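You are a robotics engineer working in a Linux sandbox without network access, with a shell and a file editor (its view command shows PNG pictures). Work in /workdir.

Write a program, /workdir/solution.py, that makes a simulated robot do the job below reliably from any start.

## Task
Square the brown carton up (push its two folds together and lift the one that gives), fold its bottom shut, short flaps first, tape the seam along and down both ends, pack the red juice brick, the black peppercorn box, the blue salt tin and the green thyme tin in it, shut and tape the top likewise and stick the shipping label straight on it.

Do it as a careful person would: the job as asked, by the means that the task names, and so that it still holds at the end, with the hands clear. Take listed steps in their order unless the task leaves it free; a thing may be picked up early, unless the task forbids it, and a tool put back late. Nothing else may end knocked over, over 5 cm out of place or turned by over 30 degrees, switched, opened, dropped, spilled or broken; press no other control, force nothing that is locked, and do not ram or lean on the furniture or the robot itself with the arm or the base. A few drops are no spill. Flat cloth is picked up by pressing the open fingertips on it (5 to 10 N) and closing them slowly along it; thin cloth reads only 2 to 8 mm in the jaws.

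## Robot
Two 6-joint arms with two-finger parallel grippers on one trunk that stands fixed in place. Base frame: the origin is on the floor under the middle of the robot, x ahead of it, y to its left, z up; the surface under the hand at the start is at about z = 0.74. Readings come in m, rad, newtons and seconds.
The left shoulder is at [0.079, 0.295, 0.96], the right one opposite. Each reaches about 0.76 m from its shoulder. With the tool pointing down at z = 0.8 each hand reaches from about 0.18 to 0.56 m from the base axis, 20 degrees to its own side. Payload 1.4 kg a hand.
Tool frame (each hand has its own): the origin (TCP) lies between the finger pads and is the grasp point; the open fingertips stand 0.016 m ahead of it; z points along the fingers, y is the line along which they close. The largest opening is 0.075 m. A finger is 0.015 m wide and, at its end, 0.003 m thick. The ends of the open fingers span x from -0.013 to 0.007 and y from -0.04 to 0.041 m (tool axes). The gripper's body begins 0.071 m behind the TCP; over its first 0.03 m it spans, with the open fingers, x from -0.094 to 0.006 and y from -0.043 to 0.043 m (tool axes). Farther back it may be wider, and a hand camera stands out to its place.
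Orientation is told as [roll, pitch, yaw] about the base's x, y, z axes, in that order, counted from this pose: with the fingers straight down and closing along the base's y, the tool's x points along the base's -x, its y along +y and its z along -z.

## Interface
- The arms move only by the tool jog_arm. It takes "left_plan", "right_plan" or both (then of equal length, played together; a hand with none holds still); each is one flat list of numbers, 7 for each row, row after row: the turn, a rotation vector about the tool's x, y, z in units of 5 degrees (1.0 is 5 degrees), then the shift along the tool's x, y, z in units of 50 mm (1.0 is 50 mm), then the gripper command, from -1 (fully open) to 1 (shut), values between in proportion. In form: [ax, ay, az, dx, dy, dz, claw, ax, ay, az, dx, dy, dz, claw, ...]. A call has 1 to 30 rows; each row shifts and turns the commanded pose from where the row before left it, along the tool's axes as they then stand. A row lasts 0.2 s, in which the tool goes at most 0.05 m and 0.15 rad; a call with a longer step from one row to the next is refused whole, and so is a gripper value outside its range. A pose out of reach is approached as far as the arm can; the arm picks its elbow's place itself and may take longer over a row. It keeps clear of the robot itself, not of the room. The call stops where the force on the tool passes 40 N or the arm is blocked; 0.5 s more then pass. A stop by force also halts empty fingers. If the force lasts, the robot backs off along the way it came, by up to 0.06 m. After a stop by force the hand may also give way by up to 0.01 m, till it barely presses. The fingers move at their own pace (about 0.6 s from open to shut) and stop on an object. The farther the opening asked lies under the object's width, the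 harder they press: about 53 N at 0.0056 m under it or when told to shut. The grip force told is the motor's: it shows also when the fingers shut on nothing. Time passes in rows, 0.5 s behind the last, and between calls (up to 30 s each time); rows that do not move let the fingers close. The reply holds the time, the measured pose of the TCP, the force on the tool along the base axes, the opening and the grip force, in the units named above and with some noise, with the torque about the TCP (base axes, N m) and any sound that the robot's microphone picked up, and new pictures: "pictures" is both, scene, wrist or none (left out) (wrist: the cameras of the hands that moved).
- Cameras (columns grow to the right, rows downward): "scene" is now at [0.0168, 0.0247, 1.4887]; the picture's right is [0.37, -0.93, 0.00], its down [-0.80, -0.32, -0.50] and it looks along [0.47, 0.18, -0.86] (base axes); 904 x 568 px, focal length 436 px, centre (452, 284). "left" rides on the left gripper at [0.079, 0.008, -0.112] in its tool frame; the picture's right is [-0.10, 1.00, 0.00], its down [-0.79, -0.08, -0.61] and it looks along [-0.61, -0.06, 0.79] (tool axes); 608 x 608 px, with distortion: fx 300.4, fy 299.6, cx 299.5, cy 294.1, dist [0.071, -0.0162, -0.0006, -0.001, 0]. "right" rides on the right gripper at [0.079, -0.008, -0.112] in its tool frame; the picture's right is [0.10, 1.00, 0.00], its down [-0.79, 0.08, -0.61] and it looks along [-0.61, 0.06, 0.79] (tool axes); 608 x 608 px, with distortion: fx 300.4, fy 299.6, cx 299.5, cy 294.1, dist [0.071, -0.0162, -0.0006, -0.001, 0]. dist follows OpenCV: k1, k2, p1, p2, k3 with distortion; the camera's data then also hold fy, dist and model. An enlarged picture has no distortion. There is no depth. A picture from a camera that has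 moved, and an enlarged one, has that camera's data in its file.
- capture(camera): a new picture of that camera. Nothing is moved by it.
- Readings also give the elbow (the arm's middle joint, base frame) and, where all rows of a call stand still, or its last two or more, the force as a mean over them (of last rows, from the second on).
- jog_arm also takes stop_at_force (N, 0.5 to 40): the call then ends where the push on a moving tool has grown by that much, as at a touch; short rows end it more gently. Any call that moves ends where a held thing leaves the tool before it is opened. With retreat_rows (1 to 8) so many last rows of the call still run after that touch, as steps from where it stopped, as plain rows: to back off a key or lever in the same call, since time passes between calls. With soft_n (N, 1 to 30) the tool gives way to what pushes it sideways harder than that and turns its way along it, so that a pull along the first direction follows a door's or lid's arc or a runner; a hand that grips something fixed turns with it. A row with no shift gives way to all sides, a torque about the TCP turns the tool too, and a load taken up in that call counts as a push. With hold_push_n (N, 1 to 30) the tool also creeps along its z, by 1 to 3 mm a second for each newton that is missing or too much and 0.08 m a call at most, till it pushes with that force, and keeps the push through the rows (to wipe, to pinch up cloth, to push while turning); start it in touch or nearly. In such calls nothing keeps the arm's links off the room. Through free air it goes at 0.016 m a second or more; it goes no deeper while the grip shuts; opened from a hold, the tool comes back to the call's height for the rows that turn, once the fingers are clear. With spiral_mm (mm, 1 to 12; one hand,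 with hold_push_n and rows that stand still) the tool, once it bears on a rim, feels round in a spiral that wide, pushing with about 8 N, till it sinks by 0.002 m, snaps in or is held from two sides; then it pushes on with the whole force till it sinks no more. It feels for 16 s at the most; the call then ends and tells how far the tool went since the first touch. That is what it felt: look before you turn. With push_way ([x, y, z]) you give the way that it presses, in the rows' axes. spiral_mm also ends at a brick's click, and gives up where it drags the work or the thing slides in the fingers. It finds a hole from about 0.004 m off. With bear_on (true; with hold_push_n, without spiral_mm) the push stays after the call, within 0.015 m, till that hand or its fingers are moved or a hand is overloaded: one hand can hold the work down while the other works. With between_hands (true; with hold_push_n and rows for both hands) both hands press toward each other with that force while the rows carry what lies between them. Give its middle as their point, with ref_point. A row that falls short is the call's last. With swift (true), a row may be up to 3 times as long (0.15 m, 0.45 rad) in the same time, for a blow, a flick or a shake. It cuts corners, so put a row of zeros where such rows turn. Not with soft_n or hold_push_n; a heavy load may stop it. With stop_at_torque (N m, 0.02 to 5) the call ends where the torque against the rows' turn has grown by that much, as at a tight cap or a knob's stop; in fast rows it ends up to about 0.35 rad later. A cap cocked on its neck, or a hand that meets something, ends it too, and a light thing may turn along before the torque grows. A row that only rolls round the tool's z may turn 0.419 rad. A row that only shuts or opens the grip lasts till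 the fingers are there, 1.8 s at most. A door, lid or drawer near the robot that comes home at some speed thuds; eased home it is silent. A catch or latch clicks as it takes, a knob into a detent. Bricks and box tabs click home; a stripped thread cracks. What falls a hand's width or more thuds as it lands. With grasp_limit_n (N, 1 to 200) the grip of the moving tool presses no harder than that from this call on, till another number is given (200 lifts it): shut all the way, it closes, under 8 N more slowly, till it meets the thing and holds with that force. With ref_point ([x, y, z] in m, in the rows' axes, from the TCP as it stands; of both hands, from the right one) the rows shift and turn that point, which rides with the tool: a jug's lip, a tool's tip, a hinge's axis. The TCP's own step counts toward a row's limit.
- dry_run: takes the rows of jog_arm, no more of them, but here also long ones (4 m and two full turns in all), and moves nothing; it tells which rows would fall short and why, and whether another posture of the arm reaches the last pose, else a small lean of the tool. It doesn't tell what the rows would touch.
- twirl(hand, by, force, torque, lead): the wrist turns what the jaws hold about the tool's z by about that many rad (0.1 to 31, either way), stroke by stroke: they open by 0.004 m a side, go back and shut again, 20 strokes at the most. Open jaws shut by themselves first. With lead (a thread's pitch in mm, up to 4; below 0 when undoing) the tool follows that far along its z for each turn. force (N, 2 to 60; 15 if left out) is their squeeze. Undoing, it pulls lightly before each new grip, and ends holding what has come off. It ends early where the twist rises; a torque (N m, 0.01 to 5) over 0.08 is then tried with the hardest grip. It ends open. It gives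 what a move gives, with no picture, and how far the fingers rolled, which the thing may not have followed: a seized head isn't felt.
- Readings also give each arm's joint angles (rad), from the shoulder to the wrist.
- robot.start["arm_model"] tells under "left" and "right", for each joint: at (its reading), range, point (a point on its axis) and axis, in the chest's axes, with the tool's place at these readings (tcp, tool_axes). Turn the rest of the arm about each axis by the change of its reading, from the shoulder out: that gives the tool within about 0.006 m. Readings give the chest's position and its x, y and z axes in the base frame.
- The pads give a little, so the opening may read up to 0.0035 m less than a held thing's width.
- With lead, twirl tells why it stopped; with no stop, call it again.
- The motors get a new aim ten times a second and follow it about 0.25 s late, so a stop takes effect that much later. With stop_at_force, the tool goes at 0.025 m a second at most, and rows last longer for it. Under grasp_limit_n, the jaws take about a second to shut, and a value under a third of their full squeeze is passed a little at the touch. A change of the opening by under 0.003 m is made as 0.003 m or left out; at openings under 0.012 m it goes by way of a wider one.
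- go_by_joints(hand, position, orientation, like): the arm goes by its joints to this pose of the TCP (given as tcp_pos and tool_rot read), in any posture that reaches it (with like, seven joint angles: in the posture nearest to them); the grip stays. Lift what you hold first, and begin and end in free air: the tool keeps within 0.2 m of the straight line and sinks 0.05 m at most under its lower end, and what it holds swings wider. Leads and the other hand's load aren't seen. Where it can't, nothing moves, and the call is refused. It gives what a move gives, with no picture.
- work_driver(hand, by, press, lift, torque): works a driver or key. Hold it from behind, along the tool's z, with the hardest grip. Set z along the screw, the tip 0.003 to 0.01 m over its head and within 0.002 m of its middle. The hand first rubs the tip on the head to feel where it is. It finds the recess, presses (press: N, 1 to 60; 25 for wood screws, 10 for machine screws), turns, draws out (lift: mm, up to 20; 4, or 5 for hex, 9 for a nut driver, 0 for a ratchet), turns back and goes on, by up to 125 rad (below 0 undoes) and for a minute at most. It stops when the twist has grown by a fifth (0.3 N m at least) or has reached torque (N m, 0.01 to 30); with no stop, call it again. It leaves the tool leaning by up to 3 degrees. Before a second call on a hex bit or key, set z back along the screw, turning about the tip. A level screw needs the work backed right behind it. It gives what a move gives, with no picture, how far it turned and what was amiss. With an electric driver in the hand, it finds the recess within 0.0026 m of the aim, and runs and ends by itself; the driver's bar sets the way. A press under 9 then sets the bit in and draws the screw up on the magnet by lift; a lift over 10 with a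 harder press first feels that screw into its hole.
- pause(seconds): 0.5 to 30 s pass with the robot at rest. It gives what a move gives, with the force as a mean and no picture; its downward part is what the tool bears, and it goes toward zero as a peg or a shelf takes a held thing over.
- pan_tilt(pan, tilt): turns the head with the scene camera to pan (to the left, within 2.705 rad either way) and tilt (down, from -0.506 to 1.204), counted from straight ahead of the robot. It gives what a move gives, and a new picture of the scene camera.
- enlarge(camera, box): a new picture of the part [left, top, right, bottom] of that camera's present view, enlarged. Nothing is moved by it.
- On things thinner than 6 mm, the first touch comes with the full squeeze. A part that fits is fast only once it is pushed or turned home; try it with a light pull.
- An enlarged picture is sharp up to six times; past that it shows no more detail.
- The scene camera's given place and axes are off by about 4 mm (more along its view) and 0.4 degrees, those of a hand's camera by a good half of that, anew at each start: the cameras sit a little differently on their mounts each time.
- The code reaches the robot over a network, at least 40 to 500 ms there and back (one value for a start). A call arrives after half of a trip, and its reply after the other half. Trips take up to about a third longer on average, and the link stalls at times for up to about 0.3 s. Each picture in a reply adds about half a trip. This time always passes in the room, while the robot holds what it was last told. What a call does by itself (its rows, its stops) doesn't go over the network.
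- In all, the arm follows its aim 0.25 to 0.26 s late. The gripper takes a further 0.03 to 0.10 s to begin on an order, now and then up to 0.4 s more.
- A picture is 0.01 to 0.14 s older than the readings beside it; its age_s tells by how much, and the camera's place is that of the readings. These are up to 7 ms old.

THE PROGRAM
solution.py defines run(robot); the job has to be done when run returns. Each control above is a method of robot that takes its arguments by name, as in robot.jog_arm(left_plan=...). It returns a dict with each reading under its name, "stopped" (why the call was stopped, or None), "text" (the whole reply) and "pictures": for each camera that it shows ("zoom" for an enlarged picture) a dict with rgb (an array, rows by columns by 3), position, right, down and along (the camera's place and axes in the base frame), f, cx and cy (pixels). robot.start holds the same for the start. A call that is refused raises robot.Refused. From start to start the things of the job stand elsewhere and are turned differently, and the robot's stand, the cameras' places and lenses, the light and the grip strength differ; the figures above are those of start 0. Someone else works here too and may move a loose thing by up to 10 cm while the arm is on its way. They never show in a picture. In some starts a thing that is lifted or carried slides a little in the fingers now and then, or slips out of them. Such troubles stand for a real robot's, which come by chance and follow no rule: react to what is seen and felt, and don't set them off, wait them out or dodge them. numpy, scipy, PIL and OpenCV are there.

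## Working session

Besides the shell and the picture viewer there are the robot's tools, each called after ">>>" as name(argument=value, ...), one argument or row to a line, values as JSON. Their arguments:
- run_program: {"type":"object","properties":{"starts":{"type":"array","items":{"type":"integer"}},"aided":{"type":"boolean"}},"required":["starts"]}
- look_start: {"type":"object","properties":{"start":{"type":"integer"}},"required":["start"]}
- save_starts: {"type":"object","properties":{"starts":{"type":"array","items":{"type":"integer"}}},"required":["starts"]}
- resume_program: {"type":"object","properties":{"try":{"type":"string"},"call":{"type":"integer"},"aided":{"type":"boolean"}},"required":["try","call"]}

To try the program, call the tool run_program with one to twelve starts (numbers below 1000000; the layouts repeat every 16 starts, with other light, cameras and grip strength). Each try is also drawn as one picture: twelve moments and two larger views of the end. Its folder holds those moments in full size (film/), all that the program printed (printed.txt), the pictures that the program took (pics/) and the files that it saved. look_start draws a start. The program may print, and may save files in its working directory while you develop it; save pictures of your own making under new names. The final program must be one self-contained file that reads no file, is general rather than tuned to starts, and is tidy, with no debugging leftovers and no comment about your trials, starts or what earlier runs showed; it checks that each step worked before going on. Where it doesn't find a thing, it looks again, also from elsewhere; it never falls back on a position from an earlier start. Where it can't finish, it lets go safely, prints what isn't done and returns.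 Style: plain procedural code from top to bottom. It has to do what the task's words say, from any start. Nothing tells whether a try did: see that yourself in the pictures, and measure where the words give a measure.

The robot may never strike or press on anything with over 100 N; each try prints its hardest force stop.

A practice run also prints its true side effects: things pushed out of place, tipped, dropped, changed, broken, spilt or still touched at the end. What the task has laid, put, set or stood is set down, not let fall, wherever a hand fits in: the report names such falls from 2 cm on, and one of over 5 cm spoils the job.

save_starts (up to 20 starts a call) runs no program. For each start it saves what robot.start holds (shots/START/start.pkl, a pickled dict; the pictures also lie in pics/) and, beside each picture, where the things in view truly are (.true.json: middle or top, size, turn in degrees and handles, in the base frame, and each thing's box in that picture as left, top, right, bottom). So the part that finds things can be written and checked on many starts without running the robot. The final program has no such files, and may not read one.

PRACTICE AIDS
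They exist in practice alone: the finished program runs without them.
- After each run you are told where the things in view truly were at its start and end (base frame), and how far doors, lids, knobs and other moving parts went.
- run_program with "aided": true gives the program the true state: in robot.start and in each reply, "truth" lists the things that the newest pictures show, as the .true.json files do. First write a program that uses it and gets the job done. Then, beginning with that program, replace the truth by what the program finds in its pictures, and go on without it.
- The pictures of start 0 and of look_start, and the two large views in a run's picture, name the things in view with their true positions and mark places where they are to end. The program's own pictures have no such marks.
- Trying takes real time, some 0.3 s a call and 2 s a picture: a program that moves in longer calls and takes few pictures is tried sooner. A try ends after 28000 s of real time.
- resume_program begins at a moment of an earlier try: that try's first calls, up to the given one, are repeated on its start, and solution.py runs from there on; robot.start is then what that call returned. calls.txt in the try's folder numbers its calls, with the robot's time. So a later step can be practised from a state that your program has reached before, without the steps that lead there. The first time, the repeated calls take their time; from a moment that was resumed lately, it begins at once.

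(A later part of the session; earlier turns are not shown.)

```bash
cd /workdir && for s in 306 290; do echo == $s; awk '/shove label/{f=1} f{print; c++} c>34{exit}' runs/123_start$s/log.txt | grep -v "chose" | cut -c1-170; grep -B1 "shove label" runs/123_start$s/log.txt | grep chose | cut -c1-200; done; echo == 274;  awk '/shove label/{f=1} f{print; c++} c>50{exit}' runs/122_start274/log.txt | grep -v "chose" | cut -c1-170
```

```text
== 306
  shove label right [ 0.021 -0.017  0.   ] -0.1
#136 t=205.9 r p=[ 0.5334 -0.1461  0.8691] F=[ 2.5 -1.3 -2.1] o=0.0595
#137 t=207.2 r p=[ 0.5692 -0.1738  0.811 ] F=[ 1.5 -0.7 -1.9] o=0.0595
#138 t=208.4 r p=[ 0.5756 -0.1829  0.788 ] F=[ 0.7 -0.5 -1.7] o=0.0595
#139 t=209.1 r p=[ 0.5821 -0.1796  0.7918] F=[ 0.3 -0.4 -1.4] o=0.0595
#140 t=212.4 r p=[ 0.6018 -0.2008  0.8025] F=[10.5 -6.1 -2.3] o=0.0598
    lag [ 0.005  0.001 -0.012] 0.7 0.01
#141 t=213.3 r p=[ 0.6028 -0.2015  0.8036] F=[11.6 -6.8 -1.8] o=0.0598
    lag [ 0.003  0.001 -0.013] 0.82 0.02
#142 t=214.3 r p=[ 0.6116 -0.2062  0.8038] F=[12.9 -7.4 -2.5] o=0.0598
    lag [ 0.007 -0.    -0.013] 0.82 0.01
#143 t=215.3 r p=[ 0.6174 -0.2108  0.8043] F=[11.1 -7.5 -0.2] o=0.0595
    lag [-0.    -0.    -0.014] 0.94 0.01
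#144 t=216.3 r p=[ 0.6282 -0.2185  0.804 ] F=[11.7 -7.4 -0.3] o=0.0598
    lag [-0.    -0.001 -0.013] 0.94 0.0
   T shoved None 
       l [ 0.046  0.241 -0.752] [-0.1 -0.3 -0.4] r [-0.011  0.001 -0.008] [-7.7  1.4 11.4]
#145 t=218.8 r p=[ 0.6007 -0.2001  0.7844] F=[-2.4  0.9  2.2] o=0.0595
#146 t=220.4 r p=[ 0.5599 -0.1649  0.8563] F=[-2.3  0.6  2.3] o=0.0595
#147 t=223.0 r p=[ 0.319  -0.3772  1.1364] F=[-1.1  0.8  1.6] o=0.0595
  at label 0.54 [ 0.652 -0.241  0.815] -39 err [-20  13   0] -0.4
#149 t=227.6 r p=[ 0.5963 -0.2045  0.9111] F=[ 1.  -0.2 -0.4] o=0.0745
#151 t=231.8 r p=[ 0.3204 -0.3803  1.1427] F=[-0.   0.3 -0.2] o=0.0745
  at label 0.54 [ 0.651 -0.237  0.815] -39 err [-21  17   0] -0.2
  at label 0.54 [ 0.651 -0.238  0.815] -39 err [-21  16   0] -0.2
  search -253.79 price 0.37
TROUBLE the hands cannot reach that
  search 1 price 0.01
  search 1 price 0.09
STEP carry_item 151 232
  at red 0.90 [ 0.42  -0.032  0.758] -65 err [-1 -1  0] 0.3
  search 1 price 0.01
  search 1 price 0.01
  search 1 price 0.00
  search 0.5 price 0.18
  chose right [55, 0, 180, 1.35] -0.0004 {'carton': ((-0.0), 2)}
== 290
  shove label right [ 0.021 -0.017  0.   ] -0.1
#139 t=229.3 r p=[ 0.5354 -0.1454  0.8699] F=[ 2.4 -1.1 -2. ] o=0.0601
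#140 t=230.8 r p=[ 0.5701 -0.1724  0.8114] F=[ 2.  -0.7 -2. ] o=0.0601
#141 t=232.0 r p=[ 0.5774 -0.1814  0.7888] F=[ 1.6 -0.6 -1.7] o=0.0601
#142 t=233.0 r p=[ 0.5783 -0.1808  0.7892] F=[ 1.  -0.4 -1.4] o=0.0601
#143 t=236.1 r p=[ 0.6047 -0.1965  0.802 ] F=[ 9.8 -6.1 -1.8] o=0.0601
    lag [ 0.005 -0.003 -0.011] 0.7 -0.02
#144 t=237.1 r p=[ 0.6125 -0.2019  0.8081] F=[ 8.4 -6.2 -0.7] o=0.0601
    lag [-0.005 -0.004 -0.017] 0.82 -0.04
#145 t=238.2 r p=[ 0.6327 -0.2203  0.8232] F=[ 7.  -5.5 -1.2] o=0.0601
    lag [-0.019 -0.002 -0.033] 0.82 -0.06
#146 t=239.2 r p=[ 0.6583 -0.2516  0.8443] F=[ 1.6 -1.6 -1.1] o=0.0601
    lag [-0.044  0.007 -0.054] 0.82 -0.02
   T shoved ([0.368, -0.245, 0.742], -166.0, 0) 
       l [ 0.041  0.229 -0.75 ] [ 0.1 -0.4  0.1] r [-0.07  -0.007  0.006] [-0.4 -0.3  2.5]
#147 t=241.7 r p=[ 0.6204 -0.2053  0.8139] F=[-2.8  2.1 -1.8] o=0.0601
#148 t=243.4 r p=[ 0.5605 -0.1634  0.8572] F=[-2.2  0.5  2.1] o=0.0601
#149 t=246.0 r p=[ 0.3182 -0.3774  1.1322] F=[-1.2  1.   1.5] o=0.0601
  at label 0.99 [ 0.656 -0.243  0.815] -21 err [-1 -1 -1] -0.2
  search 0.83 price 0.39
  shove label right [ 0.016 -0.012  0.   ] 0.8
#151 t=249.4 r p=[ 0.5632 -0.1498  0.8615] F=[ 0.6 -0.6 -0.1] o=0.0601
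#152 t=250.8 r p=[ 0.5954 -0.1828  0.8159] F=[ 1.6 -1.4 -2. ] o=0.0601
#153 t=252.1 r p=[ 0.599  -0.1963  0.7894] F=[ 1.4 -1.3 -1.9] o=0.0601
#154 t=252.9 r p=[ 0.6002 -0.1963  0.7897] F=[ 0.8 -1.  -1.8] o=0.0601
#155 t=255.9 r p=[ 0.6298 -0.2092  0.8022] F=[ 8.3 -6.4 -0.1] o=0.0601
    lag [ 0.003 -0.005 -0.012] 0.7 -0.03
#156 t=256.9 r p=[ 0.64   -0.2091  0.8026] F=[ 7.9 -7.4 -0.1] o=0.0604
    lag [ 0.004 -0.011 -0.012] 0.7 -0.1
#157 t=258.0 r p=[ 0.6438 -0.2104  0.8027] F=[ 7.  -8.4  0.8] o=0.0604
    lag [ 0.001 -0.012 -0.012] 0.82 -0.17
#158 t=259.0 r p=[ 0.6509 -0.2133  0.8017] F=[ 6.3 -9.5  0.9] o=0.0607
    lag [ 0.003 -0.014 -0.011] 0.82 -0.25
   T shoved ([0.368, -0.245, 0.742], -166.0, 0) 
  chose right [55, 0, 180, 1.35] -0.0004 {'carton': ((-0.0), 2)}
  chose right [55, -30, 180, 1.35] 0.0033 {'carton': ((0.003), 4)}
== 274
  shove label right [ 0.021 -0.017  0.   ] -0.1
#94 t=166.9 r p=[ 0.551  -0.1563  0.8642] F=[ 1.1 -0.6 -0.5] o=0.0600
#95 t=168.5 r p=[ 0.5807 -0.1824  0.8067] F=[ 2.  -0.7 -1.9] o=0.0600
#96 t=169.7 r p=[ 0.5814 -0.1837  0.804 ] F=[11.6 -3.8 -9.8] o=0.0602
#97 t=170.6 r p=[ 0.5816 -0.1836  0.8039] F=[ 13.1  -4.3 -10.8] o=0.0602
#98 t=173.2 r p=[ 0.5839 -0.1872  0.8064] F=[20.1 -9.  -8.9] o=0.0597
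    lag [ 0.026  0.003 -0.016] 0.7 0.02
#99 t=174.4 r p=[ 0.5844 -0.1876  0.8069] F=[21.4 -9.6 -8.5] o=0.0597
    lag [ 0.025  0.003 -0.016] 0.82 0.04
#100 t=175.7 r p=[ 0.5881 -0.1886  0.8083] F=[21.6 -9.9 -7.4] o=0.0602
    lag [ 0.021  0.002 -0.018] 0.94 0.05
#101 t=176.8 r p=[ 0.5886 -0.1892  0.8088] F=[ 22.6 -10.6  -6.9] o=0.0602
    lag [ 0.021  0.002 -0.018] 1.06 0.06
#102 t=178.0 r p=[ 0.6525 -0.2499  0.8608] F=[ 0.1 -0.2  1.7] o=0.0600
    lag [-0.067  0.01  -0.07 ] 1.18 0.12
#103 t=179.2 r p=[ 0.6652 -0.2465  0.8713] F=[ 1.9 -0.8 -1.3] o=0.0600
    lag [-0.061 -0.    -0.081] 1.18 0.12
#104 t=180.4 r p=[ 0.6758 -0.2534  0.8735] F=[ 2.2 -1.  -1.7] o=0.0600
    lag [-0.06  -0.001 -0.083] 1.18 0.11
   T shoved ([0.368, -0.245, 0.742], -166.0, 0) 
       l [ 0.045  0.236 -0.753] [0.1 0.  0.2] r [-0.103  0.001  0.002] [0.  0.6 2.9]
#105 t=183.2 r p=[ 0.6328 -0.2088  0.8161] F=[-0.4  0.4 -3.1] o=0.0600
#106 t=185.0 r p=[ 0.5764 -0.1739  0.8566] F=[-2.   0.7  2.1] o=0.0600
#107 t=187.8 r p=[ 0.3165 -0.3785  1.1379] F=[-0.2  0.3 -0.6] o=0.0600
  at label 0.48 [ 0.647 -0.232  0.815] -39 err [ 12 -10   0] 0.3
#109 t=191.4 r p=[ 0.5432 -0.2939  1.0416] F=[ 0.3  0.9 -0.7] o=0.0750
#111 t=194.9 r p=[ 0.3169 -0.3756  1.1365] F=[-0.2 -0.3 -0.1] o=0.0750
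  at label 0.53 [ 0.659 -0.239  0.815] -39 err [ 24 -17   0] 0.4
  at label 0.52 [ 0.659 -0.239  0.815] -39 err [ 24 -17   0] 0.4
  search -0.1 price 0.52
  shove label right [ 0.022 -0.018  0.   ] -0.1
#112 t=198.5 r p=[ 0.5559 -0.1591  0.8666] F=[ 1.7 -0.9 -1.1] o=0.0600
#113 t=200.1 r p=[ 0.5885 -0.1867  0.8079] F=[ 1.4 -0.5 -1.4] o=0.0600
#114 t=201.3 r p=[ 0.5893 -0.187   0.8052] F=[10.5 -3.2 -8.8] o=0.0600
#115 t=202.3 r p=[ 0.5896 -0.1872  0.805 ] F=[ 12.6  -3.7 -10.4] o=0.0602
#116 t=205.0 r p=[ 0.6423 -0.2326  0.8366] F=[ 0.6 -0.6 -0.1] o=0.0600
    lag [-0.043  0.006 -0.046] 0.7 0.04
#117 t=206.1 r p=[ 0.6519 -0.2353  0.8399] F=[ 2.3 -1.1 -1.7] o=0.0600
    lag [-0.038  0.002 -0.049] 0.7 0.04
#118 t=207.3 r p=[ 0.6662 -0.2453  0.8445] F=[ 1.7 -0.9 -1.6] o=0.0600
    lag [-0.041  0.    -0.054] 0.7 0.05
   T shoved ([0.368, -0.245, 0.742], -166.0, 0) 
       l [ 0.049  0.234 -0.759] [0.1 0.  0.3] r [-0.068 -0.     0.003] [0.2 0.3 2.5]
#119 t=209.5 r p=[ 0.64   -0.2137  0.8159] F=[-1.   1.  -2.9] o=0.0600
#120 t=211.3 r p=[ 0.582  -0.1773  0.8564] F=[-2.1  0.6  2.1] o=0.0600
#121 t=214.3 r p=[ 0.3181 -0.3801  1.1398] F=[ 0.1  0.1 -0.8] o=0.0600
  at label 1.00 [ 0.641 -0.226  0.815] -39 err [-2  1  0] 0.4
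  search 0.47 price 0.37
  shove label right [0.018 0.018 0.   ] 0.5
```

```bash
cd /workdir && sed -n '/BEGIN squaring/,$p' runs/123_start297/log.txt | grep -v chose | cut -c1-170 | sed -n '1,125p' | awk '/^   T /{t=$0; getline; sub(/\(\[/,"",t); print t " |" $0; next} {print}' | sed 's/  */ /g' | cut -c1-210
```

```text
BEGIN squaring the carton up 330 669
 shares [0.9]
 == measured 0.90 front wall err [-0. 1. -0.] K [ 0.198 -0.232 0.746] long axis 45.1 skew 2.1 [[0, 0, 0, 0], [0, 0, 0, 0]]
 T 0.251, -0.18, 0.742], -135.0, 0) |STEP open_carton 332 669
 search 0.86 price 0.68
 opening spot [ 0.42 -0.005] 32 0.86
 search 1 price 0.32
 search 0.91 price 0.93
#333 t=690.2 r p=[ 0.2964 -0.2661 0.7917] F=[-0.3 0.1 -1.3] o=0.0500
#334 t=694.5 l p=[ 0.2334 -0.0688 0.7958] F=[-0.5 0.3 -1.9] o=0.0500
sync left [-0.1 0.3 -0.8] 695.6 t: 695.6
left_tcp_pos: [0.2305, -0.0822, 0.8122]
left_tool_rot: [0.204, 0.002, 0.853]
left_ft_force: [-2.9, 6.7, 0.9]
left_moment: [-0.04, -0.02, -0.0
#336 t=697.2 r p=[ 0.2927 -0.2644 0.7634] F=[-0.2 -0.1 -1.7] o=0.0500
#337 t=698.3 r p=[ 0.2919 -0.2638 0.7629] F=[-0.1 0. -1.6] o=0.0500
#338 t=699.8 l p=[ 0.2348 -0.0724 0.7672] F=[-0.6 0.1 -2.6] o=0.0500
#339 t=701.0 l p=[ 0.2334 -0.0705 0.7625] F=[-0.5 0.1 -2.4] o=0.0500
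#340 t=702.6 r p=[ 0.2952 -0.2628 0.7519] F=[ 0. -0.3 -7.2] o=0.0500 | l p=[ 0.2357 -0.0699 0.7534] F=[-0.7 -0.6 -7.2] o=0.0496
#341 t=705.1 r p=[ 0.3286 -0.2298 0.7519] F=[ 1.6 2.1 -6. ] o=0.0496 | l p=[ 0.2692 -0.0368 0.7526] F=[ 2.3 2.4 -6.3] o=0.0500
#342 t=706.3 r p=[ 0.3293 -0.229 0.7517] F=[ 2.5 3.1 -6.1] o=0.0496 | l p=[ 0.2693 -0.0352 0.7524] F=[ 2.6 3.5 -6.3] o=0.0500
#343 t=707.5 r p=[ 0.339 -0.2208 0.7522] F=[ 2.5 2.7 -6.5] o=0.0496 | l p=[ 0.2759 -0.028 0.7527] F=[ 1.8 3.3 -7.3] o=0.0500
#344 t=708.8 r p=[ 0.3387 -0.2211 0.7523] F=[ 0.9 1.6 -6.7] o=0.0500 | l p=[ 0.2755 -0.0284 0.7527] F=[ 0.6 2.5 -7.2] o=0.0500
#345 t=710.2 r p=[ 0.3379 -0.2216 0.7521] F=[-0.8 0.7 -6.6] o=0.0500 | l p=[ 0.2749 -0.029 0.7527] F=[-0.4 1.8 -7.2] o=0.0500
 T dragged 0.291, -0.142, 0.742], -134.0, 0) | l [-0.089 0.069 0.013] [-1.6 1. -7.2] r [ 0.092 -0.022 0.012] [-1.1 -0. -6.6]
#346 t=712.2 r p=[ 0.3277 -0.226 0.7848] F=[0.5 0.1 3.6] o=0.0500 | l p=[ 0.2703 -0.0281 0.7823] F=[ 0.7 -0.1 2.7] o=0.0500
#347 t=717.2 l p=[0.2353 0.3488 1.2108] F=[-1. 0.1 0.6] o=0.0500
#348 t=720.1 r p=[ 0.3167 -0.3764 1.145 ] F=[-0.7 0.4 0.9] o=0.0500
 shares [0.91]
 == measured 0.91 front wall err [-1. 2. -0.] K [ 0.239 -0.195 0.746] long axis 46.5 skew 2.2 [[0, 0, 0, 0], [0, 0, 0, 0]]
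 T 0.291, -0.142, 0.742], -134.0, 0) | search 1 price 0.26
 search 1 price 0.37
#351 t=731.7 r p=[ 0.2757 -0.2906 0.7929] F=[-0.1 -0.2 -3.1] o=0.0500
#352 t=735.9 l p=[ 0.2679 -0.0337 0.7952] F=[ 1.2 0. -2.7] o=0.0500
#353 t=737.4 r p=[ 0.2749 -0.2899 0.7632] F=[-0.1 -0.1 -2.9] o=0.0500
#354 t=738.6 r p=[ 0.2736 -0.2896 0.7627] F=[-0. -0. -2.7] o=0.0500
#355 t=740.1 l p=[ 0.2695 -0.0322 0.763 ] F=[ 1.1 0.3 -2.7] o=0.0500
#356 t=741.2 l p=[ 0.27 -0.0309 0.7621] F=[ 0.7 0.5 -2. ] o=0.0500
#357 t=742.8 r p=[ 0.2744 -0.289 0.7526] F=[ 0. -0.4 -8. ] o=0.0496 | l p=[ 0.2661 -0.0268 0.7515] F=[ 0.8 -0.5 -7.2] o=0.0500
#358 t=749.7 r p=[ 0.4503 -0.1603 0.7529] F=[ 1.9 0.8 -6.4] o=0.0500 | l p=[0.3551 0.0821 0.7504] F=[-1.8 -0.6 -6.3] o=0.0496
#359 t=752.0 r p=[ 0.4726 -0.1295 0.7529] F=[ 1.4 1.5 -6.5] o=0.0500 | l p=[0.2923 0.0604 0.7509] F=[-1.4 -1.4 -6.4] o=0.0496
#360 t=753.4 r p=[ 0.4731 -0.1294 0.7532] F=[ 1.9 1.4 -6.7] o=0.0496 | l p=[0.2922 0.0597 0.7512] F=[-0.8 -2.6 -6.6] o=0.0496
#361 t=754.8 r p=[ 0.4739 -0.1296 0.7531] F=[ 2. 1.3 -6.6] o=0.0500 | l p=[0.2919 0.0579 0.7514] F=[-0.1 -3.4 -6.8] o=0.0496
 T dragged 0.386, -0.011, 0.742], -93.0, 0) | l [-0.093 0.067 0.011] [-0.1 -3.4 -6.8] r [ 0.09 -0.119 0.013] [ 2. 1.3 -6.6]
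#362 t=756.5 r p=[ 0.4688 -0.133 0.7796] F=[-0.2 0.5 3.6] o=0.0500 | l p=[0.2937 0.0586 0.7832] F=[-0.6 -0.2 4.1] o=0.0500
#363 t=760.8 l p=[0.2316 0.3489 1.2043] F=[-1.2 0.3 1.2] o=0.0500
#364 t=764.5 r p=[ 0.3165 -0.3793 1.1482] F=[-0.3 -0.2 -0.1] o=0.0500
 shares [0.95]
 == measured 0.95 front wall err [-1. 1. -0.] K [ 0.382 -0.084 0.747] long axis 87.4 skew 2.4 [[0, 0, 0, 0], [0, 0, 0, 0]]
 T 0.386, -0.011, 0.742], -93.0, 0) | search 1 price 0.00
 search 1 price 0.00
#367 t=769.6 r p=[ 0.289 -0.2186 0.7916] F=[-0.3 0.2 -1.3] o=0.0500
#368 t=773.5 l p=[0.388 0.0585 0.7935] F=[ 0. -0.4 -1.4] o=0.0500
#369 t=775.0 r p=[ 0.2845 -0.2137 0.7642] F=[-0.2 -0.1 -2.1] o=0.0500
#370 t=776.2 r p=[ 0.2848 -0.214 0.7628] F=[-0.3 -0. -1.7] o=0.0500
#371 t=777.7 l p=[0.3927 0.0515 0.7668] F=[-0.3 -0. -3. ] o=0.0500
#372 t=779.0 l p=[0.3884 0.0544 0.7625] F=[-0.3 0. -2.7] o=0.0500
#373 t=780.5 r p=[ 0.2865 -0.2143 0.7511] F=[-0.1 -0.1 -6.2] o=0.0500 | l p=[0.387 0.0551 0.7478] F=[-0. 0.1 -4.7] o=0.0500
#374 t=785.5 r p=[ 0.4541 -0.2315 0.7527] F=[ 2.1 0.1 -6.2] o=0.0500 | l p=[0.3764 0.0448 0.747 ] F=[ 1.2 -1.2 -3.9] o=0.0500
#375 t=786.8 r p=[ 0.4594 -0.231 0.7533] F=[ 2.4 0.3 -6.6] o=0.0500 | l p=[0.3855 0.0463 0.7463] F=[ 2. -0.9 -3.8] o=0.0500
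#376 t=787.9 r p=[ 0.4587 -0.2306 0.7531] F=[ 1.3 0.3 -6.6] o=0.0500 | l p=[0.3862 0.0467 0.7466] F=[ 2. 0. -4.] o=0.0500
 T dragged 0.42, -0.01, 0.742], -58.0, 0) | l [-0.001 0.062 0.007] [ 1.7 -1. -4. ] r [-0.087 -0.212 0.013] [ 1.2 -0.4 -6.6]
#377 t=789.6 r p=[ 0.4493 -0.2332 0.7823] F=[-0.1 0.7 3.3] o=0.0500 | l p=[0.3809 0.0501 0.7807] F=[0.7 0.1 3.6] o=0.0500
#378 t=793.8 l p=[0.2294 0.3495 1.2043] F=[-0.2 0.2 0.9] o=0.0500
#379 t=796.9 r p=[ 0.3169 -0.382 1.1483] F=[-0.7 0.1 0.1] o=0.0500
 shares [0.93]
 == measured 0.93 front wall err [-2. 2. -0.] K [ 0.458 -0.073 0.747] long axis 121.2 skew 2.4 [[0, 0, 0, 0], [0, 0, 0, 0]]
 T 0.421, -0.01, 0.742], -59.0, 0) |#382 t=803.8 l p=[ 0.4584 -0.1035 0.8 ] F=[ 0.9 -0.3 -2.6] o=0.0400
#383 t=805.5 l p=[ 0.4583 -0.1036 0.7641] F=[ 1.2 -0.7 -3.1] o=0.0400
#384 t=806.6 l p=[ 0.4571 -0.1 0.7582] F=[ 0.9 -0.6 -2. ] o=0.0400
#385 t=809.2 l p=[ 0.4522 -0.0999 0.7504] F=[ 1. -0.4 -14.9] o=0.0400
#386 t=812.1 r p=[ 0.4134 -0.2514 0.798 ] F=[ 2.5 2.6 -2.3] o=0.0400
#387 t=813.7 r p=[ 0.4078 -0.2472 0.7646] F=[ 1.6 2. -1.9] o=0.0400
#388 t=814.8 r p=[ 0.4067 -0.2461 0.7641] F=[ 1. 1.3 -1.3] o=0.0400
#389 t=816.5 r p=[ 0.4031 -0.2476 0.7566] F=[ 6. 4.6 -8.8] o=0.0396
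#390 t=818.0 r p=[ 0.404 -0.2481 0.7623] F=[ 1.5 0.7 -1.3] o=0.0400
#391 t=819.3 r p=[ 0.4178 -0.2456 0.7654] F=[ 3.7 2.8 -3.5] o=0.0400
#392 t=820.7 r p=[ 0.4158 -0.2449 0.76 ] F=[ 2.6 2. -2.5] o=0.0400
 T slide 0.0017 0.421, -0.01, 0.742], -59.0, 0) | l [-0.019 -0.095 0.01 ] [ 0.7 -0.8 -14.8] r [-0.126 -0.2 0.02 ] [ 3.3 0.4 -2.5]
#393 t=822.0 r p=[ 0.4215 -0.2407 0.7585] F=[ 2.6 2.4 -3.1] o=0.0400
#394 t=823.1 r p=[ 0.4236 -0.2405 0.7594] F=[ 2. 2.2 -2.9] o=0.0400
 T slide 0.0017 0.421, -0.01, 0.742], -59.0, 0) | l [-0.019 -0.095 0.01 ] [ 0.7 -0.8 -14.8] r [-0.117 -0.201 0.019] [ 2.8 0.8 -2.9]
#395 t=824.5 r p=[ 0.4283 -0.236 0.7579] F=[ 3.4 3.6 -3.7] o=0.0400
#396 t=825.6 r p=[ 0.4287 -0.2359 0.7579] F=[ 4.2 4.3 -3.6] o=0.0400
 T slide 0.0017 0.421, -0.01, 0.742], -59.0, 0) | l [-0.019 -0.095 0.01 ] [ 0.7 -0.8 -14.8] r [-0.11 -0.199 0.018] [ 5.8 1.5 -3.6]
#397 t=826.7 r p=[ 0.4292 -0.2363 0.7579] F=[ 2.8 1.7 -1.5] o=0.0400
 T edge 0.421, -0.01, 0.742], -59.0, 0) | l [-0.019 -0.095 0.01 ] [ 0.7 -0.8 -14.8] r [-0.11 -0.2 0.018] [ 3.3 0. -1.5]
 error [ 0.0056 -0. 0.0001]
#398 t=828.2 r p=[ 0.4293 -0.2355 0.7619] F=[ 0.2 -0.1 1.8] o=0.0400
#399 t=829.4 r p=[ 0.4298 -0.2351 0.7645] F=[-0.6 -0.6 3.7] o=0.0400
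 T flap 0.421, -0.01, 0.742], -59.0, 0) bbf:-4 | l [-0.019 -0.095 0.01 ] [ 0.7 -0.8 -14.8] r [-0.109 -0.199 0.025] [-0.8 -0.2 3.7]
#400 t=830.7 r p=[ 0.4301 -0.234 0.7776] F=[1.4 1.3 3.4] o=0.0403
#401 t=831.8 r p=[ 0.4306 -0.2336 0.7779] F=[3.3 3. 3.1] o=0.0403
 T flap 0.421, -0.01, 0.742], -59.0, 0) bbf:-12 | l [-0.019 -0.095 0.01 ] [ 0.6 -0.8 -14.8] r [-0.107 -0.198 0.038] [4.3 0.9 3.1]
#402 t=833.4 r p=[ 0.444 -0.2287 0.7955] F=[0.9 1.7 5.2] o=0.0403
#403 t=834.5 r p=[ 0.4456 -0.2274 0.7996] F=[0.1 1.4 5.8] o=0.0403
 T flap 0.422, -0.007, 0.742], -57.0, 0) bbf:-29 | l [-0.014 -0.095 0.01 ] [ 0.2 -0.7 -14.6] r [-0.091 -0.201 0.06 ] [0.8 1.1 5.8]
#404 t=835.9 r p=[ 0.4568 -0.2211 0.8144] F=[1.6 2.3 4.2] o=0.0403
#405 t=837.0 r p=[ 0.457 -0.2207 0.8144] F=[2.8 3.1 2.8] o=0.0403
 T flap 0.422, -0.007, 0.742], -56.0, 0) bbf:-42 | l [-0.013 -0.095 0.01 ] [ 0.1 -0.7 -14.6] r [-0.078 -0.201 0.074] [4. 1.2 2.8]
#406 t=838.3 r p=[ 0.459 -0.2212 0.8144] F=[3.9 4.5 0.5] o=0.0400
#407 t=839.6 r p=[ 0.456 -0.2212 0.8049] F=[1. 2.1 1.7] o=0.0400
 T flap 0.419, -0.007, 0.742], -54.0, 0) bbf:-36 | l [-0.013 -0.095 0.01 ] [ -0. -0.6 -14.5] r [-0.079 -0.201 0.065] [2. 1.3 1.7]
#408 t=841.1 r p=[ 0.4552 -0.2185 0.7857] F=[ 3.6 4.1 -2.1] o=0.0400
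#409 t=842.4 r p=[ 0.4577 -0.2161 0.7838] F=[ 2.9 2.9 -2. ] o=0.0400
#410 t=844.0 r p=[ 0.4558 -0.2159 0.7824] F=[ 3.6 3.2 -2.1] o=0.0030
#411 t=845.9 l p=[ 0.4643 -0.0957 0.755 ] F=[-0.1 -0.6 -1.3] o=0.0400
#412 t=847.4 l p=[ 0.4622 -0.0943 0.7834] F=[-1.4 0.5 4.4] o=0.0400
```

```bash
cd /workdir && sed -n '/^#412 /,$p' runs/123_start297/log.txt | grep -v "chose\|^#" | awk '/^   T /{t=$0; getline; sub(/\(\[/,"",t); print t " |" $0; next} {print}' | sed 's/  */ /g' | cut -c1-190 | head -90; for r in 123_start312 123_start328 123_start296 122_start249; do echo $r; grep "T pinched\|T turn\|T pinned\|T lead 102\|T back\|T edge" runs/$r/log.txt | cut -c1-80 | head -8 | tr '\n' '|' | sed 's/  */ /g'; echo; done
```

```text
 T pinched 0.428, -0.005, 0.749], -55.0, 3) bbf:-38 | l [-0.167 0.061 0.112] [-0.8 -0.3 2. ] r [-0.083 -0.198 0.048] [ 3.2 0.7 -2.1]
 T turn 0.43, -0.006, 0.745], -56.0, 2) bbf:-55 | l [-0.167 0.062 0.113] [-0.6 -0.4 1.7] r [-0.077 -0.201 0.049] [-4.9 -0.8 -4.4]
 T turn 0.43, -0.007, 0.745], -56.0, 2) bbf:-71 | l [-0.167 0.062 0.113] [-0.6 -0.4 1.7] r [-0.064 -0.2 0.056] [-2.9 -0.1 -5. ]
 T turn 0.43, -0.007, 0.746], -56.0, 2) bbf:-85 lw:2 | l [-0.167 0.062 0.113] [-0.6 -0.3 1.8] r [-0.051 -0.201 0.06 ] [-1.9 0.4 -5.9]
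 T pinned 0.43, -0.006, 0.745], -56.0, 2) bbf:-86 | l [-0.104 -0.065 -0. ] [ 1.1 0.1 -15.3] r [-0.054 -0.2 0.06 ] [-1.9 0.5 -5.9]
 T lead 15 0 0.431, -0.007, 0.742], -56.0, 0) bbf:-87 lw:6 | l [-0.104 -0.065 -0.001] [ 1. -1.2 -15.3] r [-0.052 -0.195 0.077] [-1.7 1. 10.2]
 T lead 15 2 0.431, -0.007, 0.742], -56.0, 0) bbf:-87 lw:6 | l [-0.104 -0.065 -0.001] [ 1.1 -1.4 -15.4] r [-0.052 -0.194 0.079] [-1.6 1.6 11.8]
 T lead 15 4 0.431, -0.007, 0.744], -56.0, 0) bbf:-87 fbf:-3 lbf:3 lw:6 | l [-0.104 -0.065 -0. ] [ 1.2 -1.4 -15.5] r [-0.052 -0.193 0.081] [-1.4 2. 12.8]
 T lead 30 0 0.43, -0.009, 0.757], -57.0, 3) bbf:-91 fbf:-5 lbf:6 lw:8 | l [-0.105 -0.066 0.006] [ 2.1 -3.2 -17.1] r [-0.055 -0.19 0.099] [-1.9 3.1 14.4]
 T lead 30 2 0.43, -0.008, 0.761], -56.0, 5) bbf:-93 fbf:-5 lbf:6 lw:9 | l [-0.104 -0.066 0.007] [ 1.9 -3.1 -17.2] r [-0.054 -0.188 0.104] [-1.2 4.2 14.1]
 T lead 30 4 0.429, -0.007, 0.764], -56.0, 6) bbf:-94 fbf:-5 lbf:6 lw:10 | l [-0.104 -0.066 0.008] [ 2. -3.3 -17.4] r [-0.054 -0.187 0.109] [-1. 5.3 14.5]
 T lead 30 6 0.427, -0.007, 0.742], -56.0, 0) bbf:-88 lw:30 | l [-0.108 -0.066 -0.001] [ 1.6 -2.2 -15.5] r [-0.055 -0.17 0.136] [0.6 4.8 7.1]
 T lead 45 0 0.427, -0.007, 0.742], -56.0, 0) bbf:-87 lw:40 | l [-0.104 -0.065 -0.001] [ 1.5 -2.9 -15.5] r [-0.053 -0.153 0.157] [-0.5 2.7 4.3]
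 T lead 60 0 0.427, -0.007, 0.742], -56.0, 0) bbf:-87 lw:56 | l [-0.104 -0.065 -0.001] [ 1.5 -3.5 -15.5] r [-0.055 -0.122 0.184] [-0.2 3.6 2.2]
 T lead 75 0 0.427, -0.004, 0.742], -56.0, 0) bbf:-86 lbf:6 lw:63 | l [-0.102 -0.064 -0. ] [ 1.3 -4. -15.5] r [-0.053 -0.103 0.193] [-0.3 5. 1.8]
 T lead 75 2 0.427, -0.003, 0.742], -55.0, 0) bbf:-86 lbf:7 lw:63 | l [-0.102 -0.063 0.001] [ 1.2 -4. -15.5] r [-0.052 -0.101 0.194] [-0.5 7. 2.1]
 T lead 75 4 0.427, -0.002, 0.743], -55.0, 0) bbf:-85 lbf:8 lw:64 | l [-0.101 -0.063 0. ] [ 1. -3.8 -15.5] r [-0.051 -0.099 0.195] [-0.6 8.8 2.5]
 T lead 75 6 0.426, 0.0, 0.743], -55.0, 1) bbf:-85 lbf:9 lw:64 | l [-0.101 -0.062 0. ] [ 1.1 -4.2 -15.6] r [-0.05 -0.095 0.196] [-0.9 10.4 3. ]
 T lead 90 0 0.424, 0.008, 0.743], -52.0, 1) bbf:-83 fbf:-3 lbf:13 lw:66 | l [-0.101 -0.061 0.001] [ 0.9 -4.9 -15.8] r [-0.047 -0.088 0.199] [-0.7 9.5 0.1]
 T lead 90 2 0.423, 0.01, 0.743], -52.0, 1) bbf:-82 fbf:-3 lbf:14 lw:66 | l [-0.101 -0.06 0.001] [ 0.9 -5.1 -15.7] r [-0.046 -0.085 0.199] [-0.7 11.3 0.1]
 T lead 90 4 0.422, 0.012, 0.743], -51.0, 1) bbf:-82 fbf:-4 lbf:15 lw:67 | l [-0.1 -0.058 0.001] [ 1. -5.5 -16. ] r [-0.046 -0.082 0.199] [-0.8 12.9 0.3]
 T lead 90 6 0.421, 0.015, 0.743], -51.0, 2) bbf:-82 fbf:-4 lbf:17 lw:68 | l [-0.099 -0.056 0.001] [ 0.8 -5.5 -16. ] r [-0.044 -0.076 0.201] [-0.9 14.7 -0.1]
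 T lead 90 8 0.421, 0.015, 0.743], -50.0, 2) bbf:-82 fbf:-4 lbf:18 lw:69 | l [-0.098 -0.054 0.001] [ 1. -5.8 -16.2] r [-0.044 -0.073 0.202] [-1. 16.5 -0.1]
TROUBLE the walls do not give
 shares [0.17 0.87 0.88 0.59 0.17 0.17 0.24]
 == measured 0.88 front wall err [-2. 1. -0.] K [0.451 0.018 0.796] long axis 119.9 skew 44.0 [[0, 0, -54, 0], [0, 0, 0, 0]]
 T 0.426, 0.064, 0.742], -60.0, 0) bbf:-53 |STEP open_carton 452 909
 search 0.86 price 0.47
 opening spot [ 0.42 -0.005] 32 0.86
 move left [ 0.449 -0.051 0.796] 122 -0.38
 T down 0.419, 0.002, 0.742], -58.0, 0) bbf:-53 lbf:4 lw:42 rw:42 | l [ 0.368 -0.076 0.889] [ 1. -0.7 -0.8] r [ 0.312 -0.378 1.144] [-0.3 -0.2 0.3]
 shares [0.86]
 == measured 0.86 front wall err [-2. 0. -0.] K [ 0.447 -0.044 0.794] long axis 122.3 skew 42.6 [[0, 0, -54, 0], [0, 0, 0, 0]]
 T 0.419, 0.002, 0.742], -58.0, 0) bbf:-53 | T pinched ([0.42, 0.003, 0.743], -58.0, 0) bbf:-42 lbf:3 lw:40 rw:40
 l [0.032 0.393 0.471] [-0.6 0.6 0.2] r [-0.088 -0.161 0.139] [ 3.5 0.6 -2.4]
 T turn 0.382, 0.005, 0.743], -60.0, 1) bbf:-65 lbf:3 lw:27 rw:27 | l [0.032 0.393 0.472] [-0.6 0.5 0.2] r [-0.108 -0.158 0.119] [-0.9 0.3 -1.4]
 T turn 0.381, 0.002, 0.744], -59.0, 2) bbf:-78 lbf:3 lw:28 rw:28 | l [0.032 0.393 0.472] [-0.6 0.6 0.2] r [-0.092 -0.16 0.13 ] [-0.9 -0.1 -0.6]
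 T turn 0.383, 0.004, 0.75], -57.0, 5) bbf:-86 lbf:3 lw:27 rw:27 | l [0.032 0.393 0.472] [-0.6 0.5 0.2] r [-0.072 -0.162 0.138] [-0.5 -0.3 -1.1]
 T pinned 0.385, 0.002, 0.742], -57.0, 0) bbf:-92 lbf:2 lw:33 rw:33 | l [-0.103 -0.065 -0.001] [ 0.7 -0.1 -15.2] r [-0.058 -0.157 0.138] [ 0.1 -0.5 -1.3]
 T lead 45 0 0.386, 0.002, 0.745], -57.0, 2) bbf:-90 lbf:3 lw:42 rw:42 | l [-0.103 -0.065 0. ] [ 0.5 -2.7 -15.2] r [-0.061 -0.144 0.157] [0.6 1.3 4.5]
 T lead 60 0 0.385, 0.002, 0.743], -57.0, 1) bbf:-89 lbf:5 lw:52 rw:52 | l [-0.103 -0.065 -0. ] [ 0.4 -3.2 -15.1] r [-0.061 -0.121 0.176] [0.3 2.9 5. ]
 T lead 75 0 0.383, 0.009, 0.743], -55.0, 1) bbf:-86 fbf:-3 lbf:9 lw:54 rw:54 | l [-0.099 -0.061 0.001] [ 0.1 -3.9 -15.3] r [-0.054 -0.107 0.182] [-0.7 5.3 6. ]
 T lead 75 2 0.382, 0.011, 0.743], -54.0, 1) bbf:-86 fbf:-4 lbf:10 lw:55 rw:55 | l [-0.098 -0.061 0.001] [ 0.1 -4.3 -15.5] r [-0.053 -0.104 0.183] [-0.8 7. 6.4]
 T lead 75 4 0.381, 0.012, 0.744], -54.0, 2) bbf:-86 fbf:-4 lbf:11 lw:56 rw:56 | l [-0.098 -0.059 0.001] [ 0.1 -4.4 -15.5] r [-0.052 -0.101 0.184] [-0.8 8.8 6.7]
 T lead 75 6 0.38, 0.014, 0.744], -53.0, 2) bbf:-85 fbf:-5 lbf:12 lw:56 rw:56 | l [-0.097 -0.058 0.002] [ 0.1 -4.5 -15.7] r [-0.051 -0.098 0.186] [-0.8 10.6 6.8]
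 T lead 75 8 0.38, 0.015, 0.745], -53.0, 2) bbf:-85 fbf:-5 lbf:13 lw:56 rw:56 | l [-0.097 -0.058 0.002] [ 0. -4.7 -15.8] r [-0.051 -0.096 0.187] [-0.9 12.4 7. ]
 T lead 90 0 0.38, 0.02, 0.745], -51.0, 3) bbf:-83 fbf:-6 lbf:15 lw:58 rw:58 | l [-0.099 -0.063 0.004] [ -0.4 -4.9 -15.6] r [-0.05 -0.096 0.19 ] [-0.7 10.7 3.2]
 T lead 90 2 0.379, 0.022, 0.746], -50.0, 3) bbf:-82 fbf:-7 lbf:16 lw:58 rw:58 | l [-0.096 -0.061 0.005] [ -0.7 -5. -15.9] r [-0.048 -0.092 0.192] [-0.7 12.5 2.6]
 T lead 90 4 0.379, 0.023, 0.746], -50.0, 3) bbf:-82 fbf:-7 lbf:16 lw:58 rw:59 | l [-0.096 -0.06 0.005] [ -0.7 -5.2 -16. ] r [-0.047 -0.09 0.193] [-0.7 14.4 2.4]
 T lead 90 6 0.379, 0.024, 0.746], -50.0, 3) bbf:-82 fbf:-6 lbf:16 lw:60 rw:60 | l [-0.095 -0.057 0.005] [ -0.6 -5.7 -16.2] r [-0.046 -0.086 0.194] [-0.8 16.2 2.2]
 T lead 90 8 0.379, 0.026, 0.746], -49.0, 3) bbf:-82 fbf:-6 lbf:17 lw:61 rw:61 | l [-0.095 -0.054 0.005] [ -0.4 -6.2 -16.5] r [-0.046 -0.083 0.195] [-0.9 17.9 2.2]
TROUBLE the walls do not give
 shares [0.86 0.71 0.86 0.35 0.2 0.21 0.22]
 == measured 0.86 front wall err [-0. 1. -1.] K [0.421 0.011 0.798] long axis 134.8 skew 46.6 [[0, 0, -55, 0], [0, 0, 0, 0]]
 T 0.385, 0.047, 0.743], -46.0, 1) bbf:-53 |STEP open_carton 503 1010
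 search 0.86 price 0.48
 opening spot [ 0.42 -0.005] 32 0.86
 move left [ 0.447 -0.049 0.798] 122 1.0
 T down 0.414, 0.001, 0.743], -58.0, 1) bbf:-53 fbf:-2 lbf:6 lw:43 rw:43 | l [ 0.366 -0.073 0.893] [ 1.3 -1. -0.7] r [ 0.314 -0.381 1.147] [ 0.6 -0. -0.1]
 shares [0.86]
 == measured 0.86 front wall err [-1. 0. -1.] K [ 0.442 -0.045 0.796] long axis 122.0 skew 44.1 [[0, 0, -55, 0], [0, 0, 0, 0]]
 T 0.414, 0.001, 0.743], -58.0, 1) bbf:-53 | T pinched ([0.416, 0.002, 0.743], -59.0, 1) bbf:-41 lbf:5 lw:42 rw:42
 l [0.032 0.389 0.471] [-1.1 -1.8 0.2] r [-0.086 -0.158 0.142] [ 1.3 0.2 -1.1]
 T turn 0.377, 0.005, 0.743], -60.0, 1) bbf:-64 fbf:-2 lbf:4 lw:28 rw:28 | l [0.032 0.39 0.471] [-1.1 -1.8 0.1] r [-0.108 -0.157 0.121] [-1.3 0.2 -0.8]
 T turn 0.376, 0.003, 0.744], -59.0, 2) bbf:-77 lbf:4 lw:30 rw:30 | l [0.032 0.39 0.471] [-1.2 -2. 0.1] r [-0.091 -0.157 0.133] [-1.2 -0.1 -0.4]
 T turn 0.379, 0.005, 0.749], -58.0, 5) bbf:-87 lbf:4 lw:29 rw:29 | l [0.032 0.39 0.471] [-1.1 -2. 0.1] r [-0.072 -0.159 0.14 ] [-0.9 -0.5 -0.7]
 T pinned 0.381, 0.004, 0.743], -57.0, 1) bbf:-92 lbf:3 lw:34 rw:34 | l [-0.103 -0.066 -0.001] [ 0.6 0.5 -14.9] r [-0.057 -0.154 0.141] [-0.4 -0.7 -0.8]
 T lead 45 0 0.381, 0.004, 0.745], -57.0, 2) bbf:-89 lbf:3 lw:43 rw:43 | l [-0.103 -0.066 0. ] [ 0.5 -2.2 -15.1] r [-0.06 -0.143 0.156] [0. 0.8 4.9]
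 T lead 60 0 0.381, 0.004, 0.742], -57.0, 0) bbf:-89 lbf:5 lw:52 rw:52 | l [-0.103 -0.066 -0. ] [ 0.4 -2.9 -15. ] r [-0.06 -0.121 0.174] [-0.2 2.9 5.9]
 T lead 75 0 0.379, 0.011, 0.744], -55.0, 1) bbf:-86 fbf:-3 lbf:9 lw:54 rw:54 | l [-0.098 -0.063 0.002] [ -0.1 -3.7 -15.2] r [-0.052 -0.108 0.181] [-1. 5.5 6.8]
 T lead 75 2 0.378, 0.013, 0.745], -54.0, 1) bbf:-86 fbf:-4 lbf:11 lw:55 rw:55 | l [-0.098 -0.061 0.002] [ -0. -4.1 -15.5] r [-0.051 -0.104 0.183] [-1. 7.4 6.7]
 T lead 75 4 0.378, 0.014, 0.745], -54.0, 1) bbf:-86 fbf:-4 lbf:11 lw:55 rw:55 | l [-0.097 -0.061 0.002] [ -0.2 -3.9 -15.5] r [-0.051 -0.102 0.184] [-1. 9.2 6.9]
 T lead 75 6 0.378, 0.014, 0.746], -54.0, 1) bbf:-85 fbf:-5 lbf:12 lw:55 rw:55 | l [-0.096 -0.06 0.003] [ -0.2 -4.1 -15.6] r [-0.05 -0.1 0.186] [-1.1 11. 7.2]
 T lead 75 8 0.377, 0.016, 0.747], -54.0, 1) bbf:-85 fbf:-5 lbf:13 lw:56 rw:56 | l [-0.096 -0.06 0.003] [ -0.4 -4.2 -15.7] r [-0.05 -0.098 0.187] [-1.2 12.9 7.3]
TROUBLE the walls do not give
 shares [0.88 0.84 0.88 0.53 0.41 0.51 0.54]
 == measured 0.88 front wall err [-1. 1. -1.] K [ 0.421 -0.003 0.798] long axis 135.4 skew 46.7 [[0, 0, -55, 0], [0, 0, 0, 0]]
 T 0.385, 0.032, 0.743], -45.0, 1) bbf:-53 |STEP open_carton 548 1106
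 search 0.86 price 0.48
 opening spot [ 0.42 -0.005] 32 0.86
 move left [ 0.447 -0.049 0.798] 122 1.0
 T down 0.418, -0.006, 0.743], -59.0, 1) bbf:-53 lbf:6 lw:45 rw:45 | l [ 0.366 -0.072 0.896] [ 2.4 -1.5 -1.9] r [ 0.314 -0.376 1.143] [-0.5 0.5 0.7]
 shares [0.87]
 == measured 0.87 front wall err [-1. 1. -1.] K [ 0.444 -0.05 0.797] long axis 121.7 skew 45.8 [[0, 0, -55, 0], [0, 0, 0, 0]]
 T 0.418, -0.006, 0.743], -59.0, 1) bbf:-53 | T pinched ([0.421, -0.006, 0.743], -59.0, 1) bbf:-40 lbf:5 lw:46 rw:46
 l [0.031 0.398 0.469] [-1.9 -1.9 0.5] r [-0.085 -0.157 0.147] [ 0.5 0. -0.8]
 T turn 0.376, 0.001, 0.744], -60.0, 1) bbf:-65 lbf:4 lw:29 rw:29 | l [0.031 0.398 0.469] [-1.9 -1.9 0.5] r [-0.109 -0.153 0.123] [-1.1 0.1 -0.7]
 T turn 0.375, -0.002, 0.747], -59.0, 3) bbf:-76 lbf:4 lw:30 rw:30 | l [0.031 0.399 0.469] [-1.8 -1.8 0.4] r [-0.091 -0.156 0.136] [-1.1 0.2 -0.3]
 T turn 0.377, -0.001, 0.753], -58.0, 7) bbf:-85 fbf:-2 lbf:4 lw:28 rw:28 | l [0.031 0.399 0.469] [-1.8 -1.8 0.4] r [-0.073 -0.157 0.143] [-0.7 0.1 -0.7]
 T pinned 0.381, -0.002, 0.743], -58.0, 1) bbf:-92 lbf:3 lw:37 rw:37 | l [-0.102 -0.066 -0.001] [ 0.3 0.3 -14.9] r [-0.058 -0.15 0.144] [-0. -0.4 -0.9]
123_start312
 T edge ([0.426, -0.004, 0.742], -59.0, 0) | T pinched ([0.433, -0.001, 0.75], -56.0, 3) bbf:-36| T turn ([0.437, 0.0, 0.745], -57.0, 2) bbf:-55| T turn ([0.435, -0.002, 0.745], -57.0, 2) bbf:-71| T turn ([0.435, -0.002, 0.745], -57.0, 2) bbf:-85| T pinned ([0.435, -0.002, 0.745], -57.0, 2) bbf:-86| T lead 102 0 ([0.433, 0.009, 0.742], -55.0, 0) bbf:-87 lbf:3 lw:108| T back ([0.433, 0.009, 0.742], -55.0, 0) bbf:-85 lbf:-12 lw:66|
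123_start328
 T edge ([0.428, -0.006, 0.742], -59.0, 0) | T pinched ([0.436, 0.005, 0.754], -51.0, 5) bbf:-36 lw:4| T edge ([0.43, -0.006, 0.742], -61.0, 0) bbf:-8| T pinched ([0.44, 0.0, 0.753], -58.0, 5) bbf:-32| T turn ([0.433, -0.004, 0.746], -58.0, 2) bbf:-56 lw:2| T turn ([0.431, -0.005, 0.746], -59.0, 3) bbf:-72 lw:2| T turn ([0.431, -0.005, 0.746], -59.0, 3) bbf:-86 lw:3| T pinned ([0.431, -0.005, 0.746], -59.0, 2) bbf:-86 lw:2|
123_start296
 T edge ([0.424, -0.004, 0.742], -58.0, 0) | T edge ([0.422, -0.008, 0.742], -58.0, 0) | T pinched ([0.428, -0.005, 0.75], -53.0, 3) bbf:-37| T turn ([0.437, -0.005, 0.745], -54.0, 2) bbf:-54| T turn ([0.436, -0.007, 0.746], -54.0, 2) bbf:-70 lw:2| T turn ([0.438, -0.006, 0.746], -55.0, 3) bbf:-84 lw:3| T pinned ([0.44, -0.006, 0.745], -55.0, 2) bbf:-85| T lead 102 0 ([0.439, -0.009, 0.742], -57.0, 0) bbf:-87 lw:101|
122_start249
 T edge ([0.425, -0.058, 0.742], -70.0, 0) | T pinched ([0.428, -0.054, 0.747], -64.0, 3) bbf:-38 lw:2| T turn ([0.44, -0.057, 0.747], -65.0, 3) bbf:-53 lw:3| T turn ([0.44, -0.057, 0.749], -65.0, 4) bbf:-68 lw:4| T turn ([0.446, -0.055, 0.75], -67.0, 4) bbf:-82 lw:4| T pinned ([0.447, -0.055, 0.745], -67.0, 2) bbf:-82| T lead 102 0 ([0.446, -0.058, 0.742], -69.0, 0) bbf:-86 lw:101| T back ([0.446, -0.058, 0.742], -69.0, 0) bbf:-86 lw:55|
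```

```bash
cd /workdir && for r in 123_start297 123_start312 123_start328 123_start296 122_start264 122_start249; do echo $r $(grep "opening spot" runs/$r/log.txt | head -1); grep "chose left \[-0.098\|chose left \[-0.108" runs/$r/log.txt | tail -2 | cut -c1-200; done; grep -h "chose left \[-0.098\|chose left \[-0.108" runs/123_start{295,298,300,301,302,303,290,306}/log.txt | cut -c1-120| uniq; ls runs/123_start297/film; grep "^#43[0-9]" runs/123_start297/log.txt | head -3
```

```text
123_start297 opening spot [ 0.42 -0.005] 32 0.86
  chose left [-0.098, -0.064, 42, -24, 90] 0.0078 {'arm': ((0.008), 0)}
  chose left [-0.098, -0.064, 42, -24, 90] 0.0078 {'arm': ((0.008), 0)}
123_start312 opening spot [ 0.42 -0.005] 32 0.94
  chose left [-0.098, -0.064, 42, -24, 90] 0.008 {}
  chose left [-0.098, -0.064, 42, -24, 90] 0.008 {}
123_start328 opening spot [ 0.42 -0.005] 32 0.91
  chose left [-0.098, -0.064, 42, -24, 90] 0.0043 {'arm': ((0.004), 0)}
  chose left [-0.098, -0.064, 42, -24, 90] 0.0043 {'arm': ((0.004), 0)}
123_start296 opening spot [ 0.42 -0.005] 32 0.86
  chose left [-0.098, -0.064, 42, -24, 90] 0.006 {'arm': ((0.006), 0)}
  chose left [-0.098, -0.064, 42, -24, 90] 0.006 {'arm': ((0.006), 0)}
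122_start264 opening spot [ 0.42 -0.005] 32 0.84
  chose left [-0.098, -0.064, 42, -12, 90] -0.001 {'carton': ((0.002), 6), 'arm': ((-0.001), 0), 'self': ((0.001), 0)}
  chose left [-0.098, -0.064, 42, -24, 90] 0.0073 {'arm': ((0.007), 0)}
122_start249 opening spot [ 0.42 -0.055] 24 1
  chose left [-0.098, -0.064, 42, -24, 90] 0.008 {}
  chose left [-0.098, -0.064, 42, -24, 90] 0.008 {}
  chose left [-0.098, -0.07, 42, 12, 90] -0.053 {'carton': ((-0.007), 5), 'self': ((-0.053), 0)}
  chose left [-0.098, -0.064, 42, -24, 90] 0.008 {}
  chose left [-0.098, -0.07, 42, -12, 90] -0.1657 {'self': ((-0.166), 1)}
  chose left [-0.098, -0.07, 48, -24, 90] 0.008 {}
  chose left [-0.108, -0.064, 42, -12, -90] -0.0016 {'plate': ((-0.002), 0), 'carton': ((-0.002), 4), 'self': ((-0.001),
  chose left [-0.108, -0.07, 48, 0, 90] 0.008 {}
  chose left [-0.098, -0.07, 42, -12, 90] -0.0214 {'carton': ((0.002), 6), 'self': ((-0.021), 0)}
  chose left [-0.098, -0.064, 42, -24, 90] 0.008 {}
  chose left [-0.108, -0.07, 48, 0, 90] 0.008 {}
  chose left [-0.098, -0.07, 48, -24, 90] 0.008 {}
  chose left [-0.108, -0.07, 48, 0, 90] 0.008 {}
  chose left [-0.098, -0.07, 48, -24, 90] 0.008 {}
  chose left [-0.108, -0.064, 42, -12, 90] 0.008 {}
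  chose left [-0.098, -0.07, 48, -24, 90] 0.008 {}
  chose left [-0.098, -0.064, 42, -24, 90] 0.008 {}
  chose left [-0.108, -0.064, 48, -12, 90] 0.008 {}
  chose left [-0.098, -0.07, 42, -24, -90] -0.0123 {'reach': ((0.01), 0, [-1.2, 0.5, 2.2, -0.2, 0.3, -2.1]), 'plate': ((
  chose left [-0.098, -0.07, 42, -24, 90] 0.0061 {'plate': ((0.006), 0), 'carton': ((0.008), 6), 'self': ((0.007), 0)}
  chose left [-0.098, -0.07, 42, -24, 90] 0.0068 {'plate': ((0.007), 0), 'carton': ((0.008), 6)}
00_0s.png
01_33s.png
02_85s.png
03_167s.png
04_316s.png
05_407s.png
06_563s.png
07_706s.png
08_886s.png
09_1103s.png
10_1136s.png
11_1204s.png
#430 t=876.9 r p=[ 0.4747 -0.176   0.8757] F=[-2.   4.4  7.1] o=0.0026
#431 t=878.1 l p=[ 0.3759 -0.115   0.7391] F=[  2.8  -1.7 -15.5] o=0.0000 | r p=[ 0.4726 -0.1742  0.8805] F=[-1.5  1.7  3.7] o=0.0026
#432 t=879.4 r p=[ 0.4654 -0.1638  0.8972] F=[-1.9  2.1  4.3] o=0.0026
```

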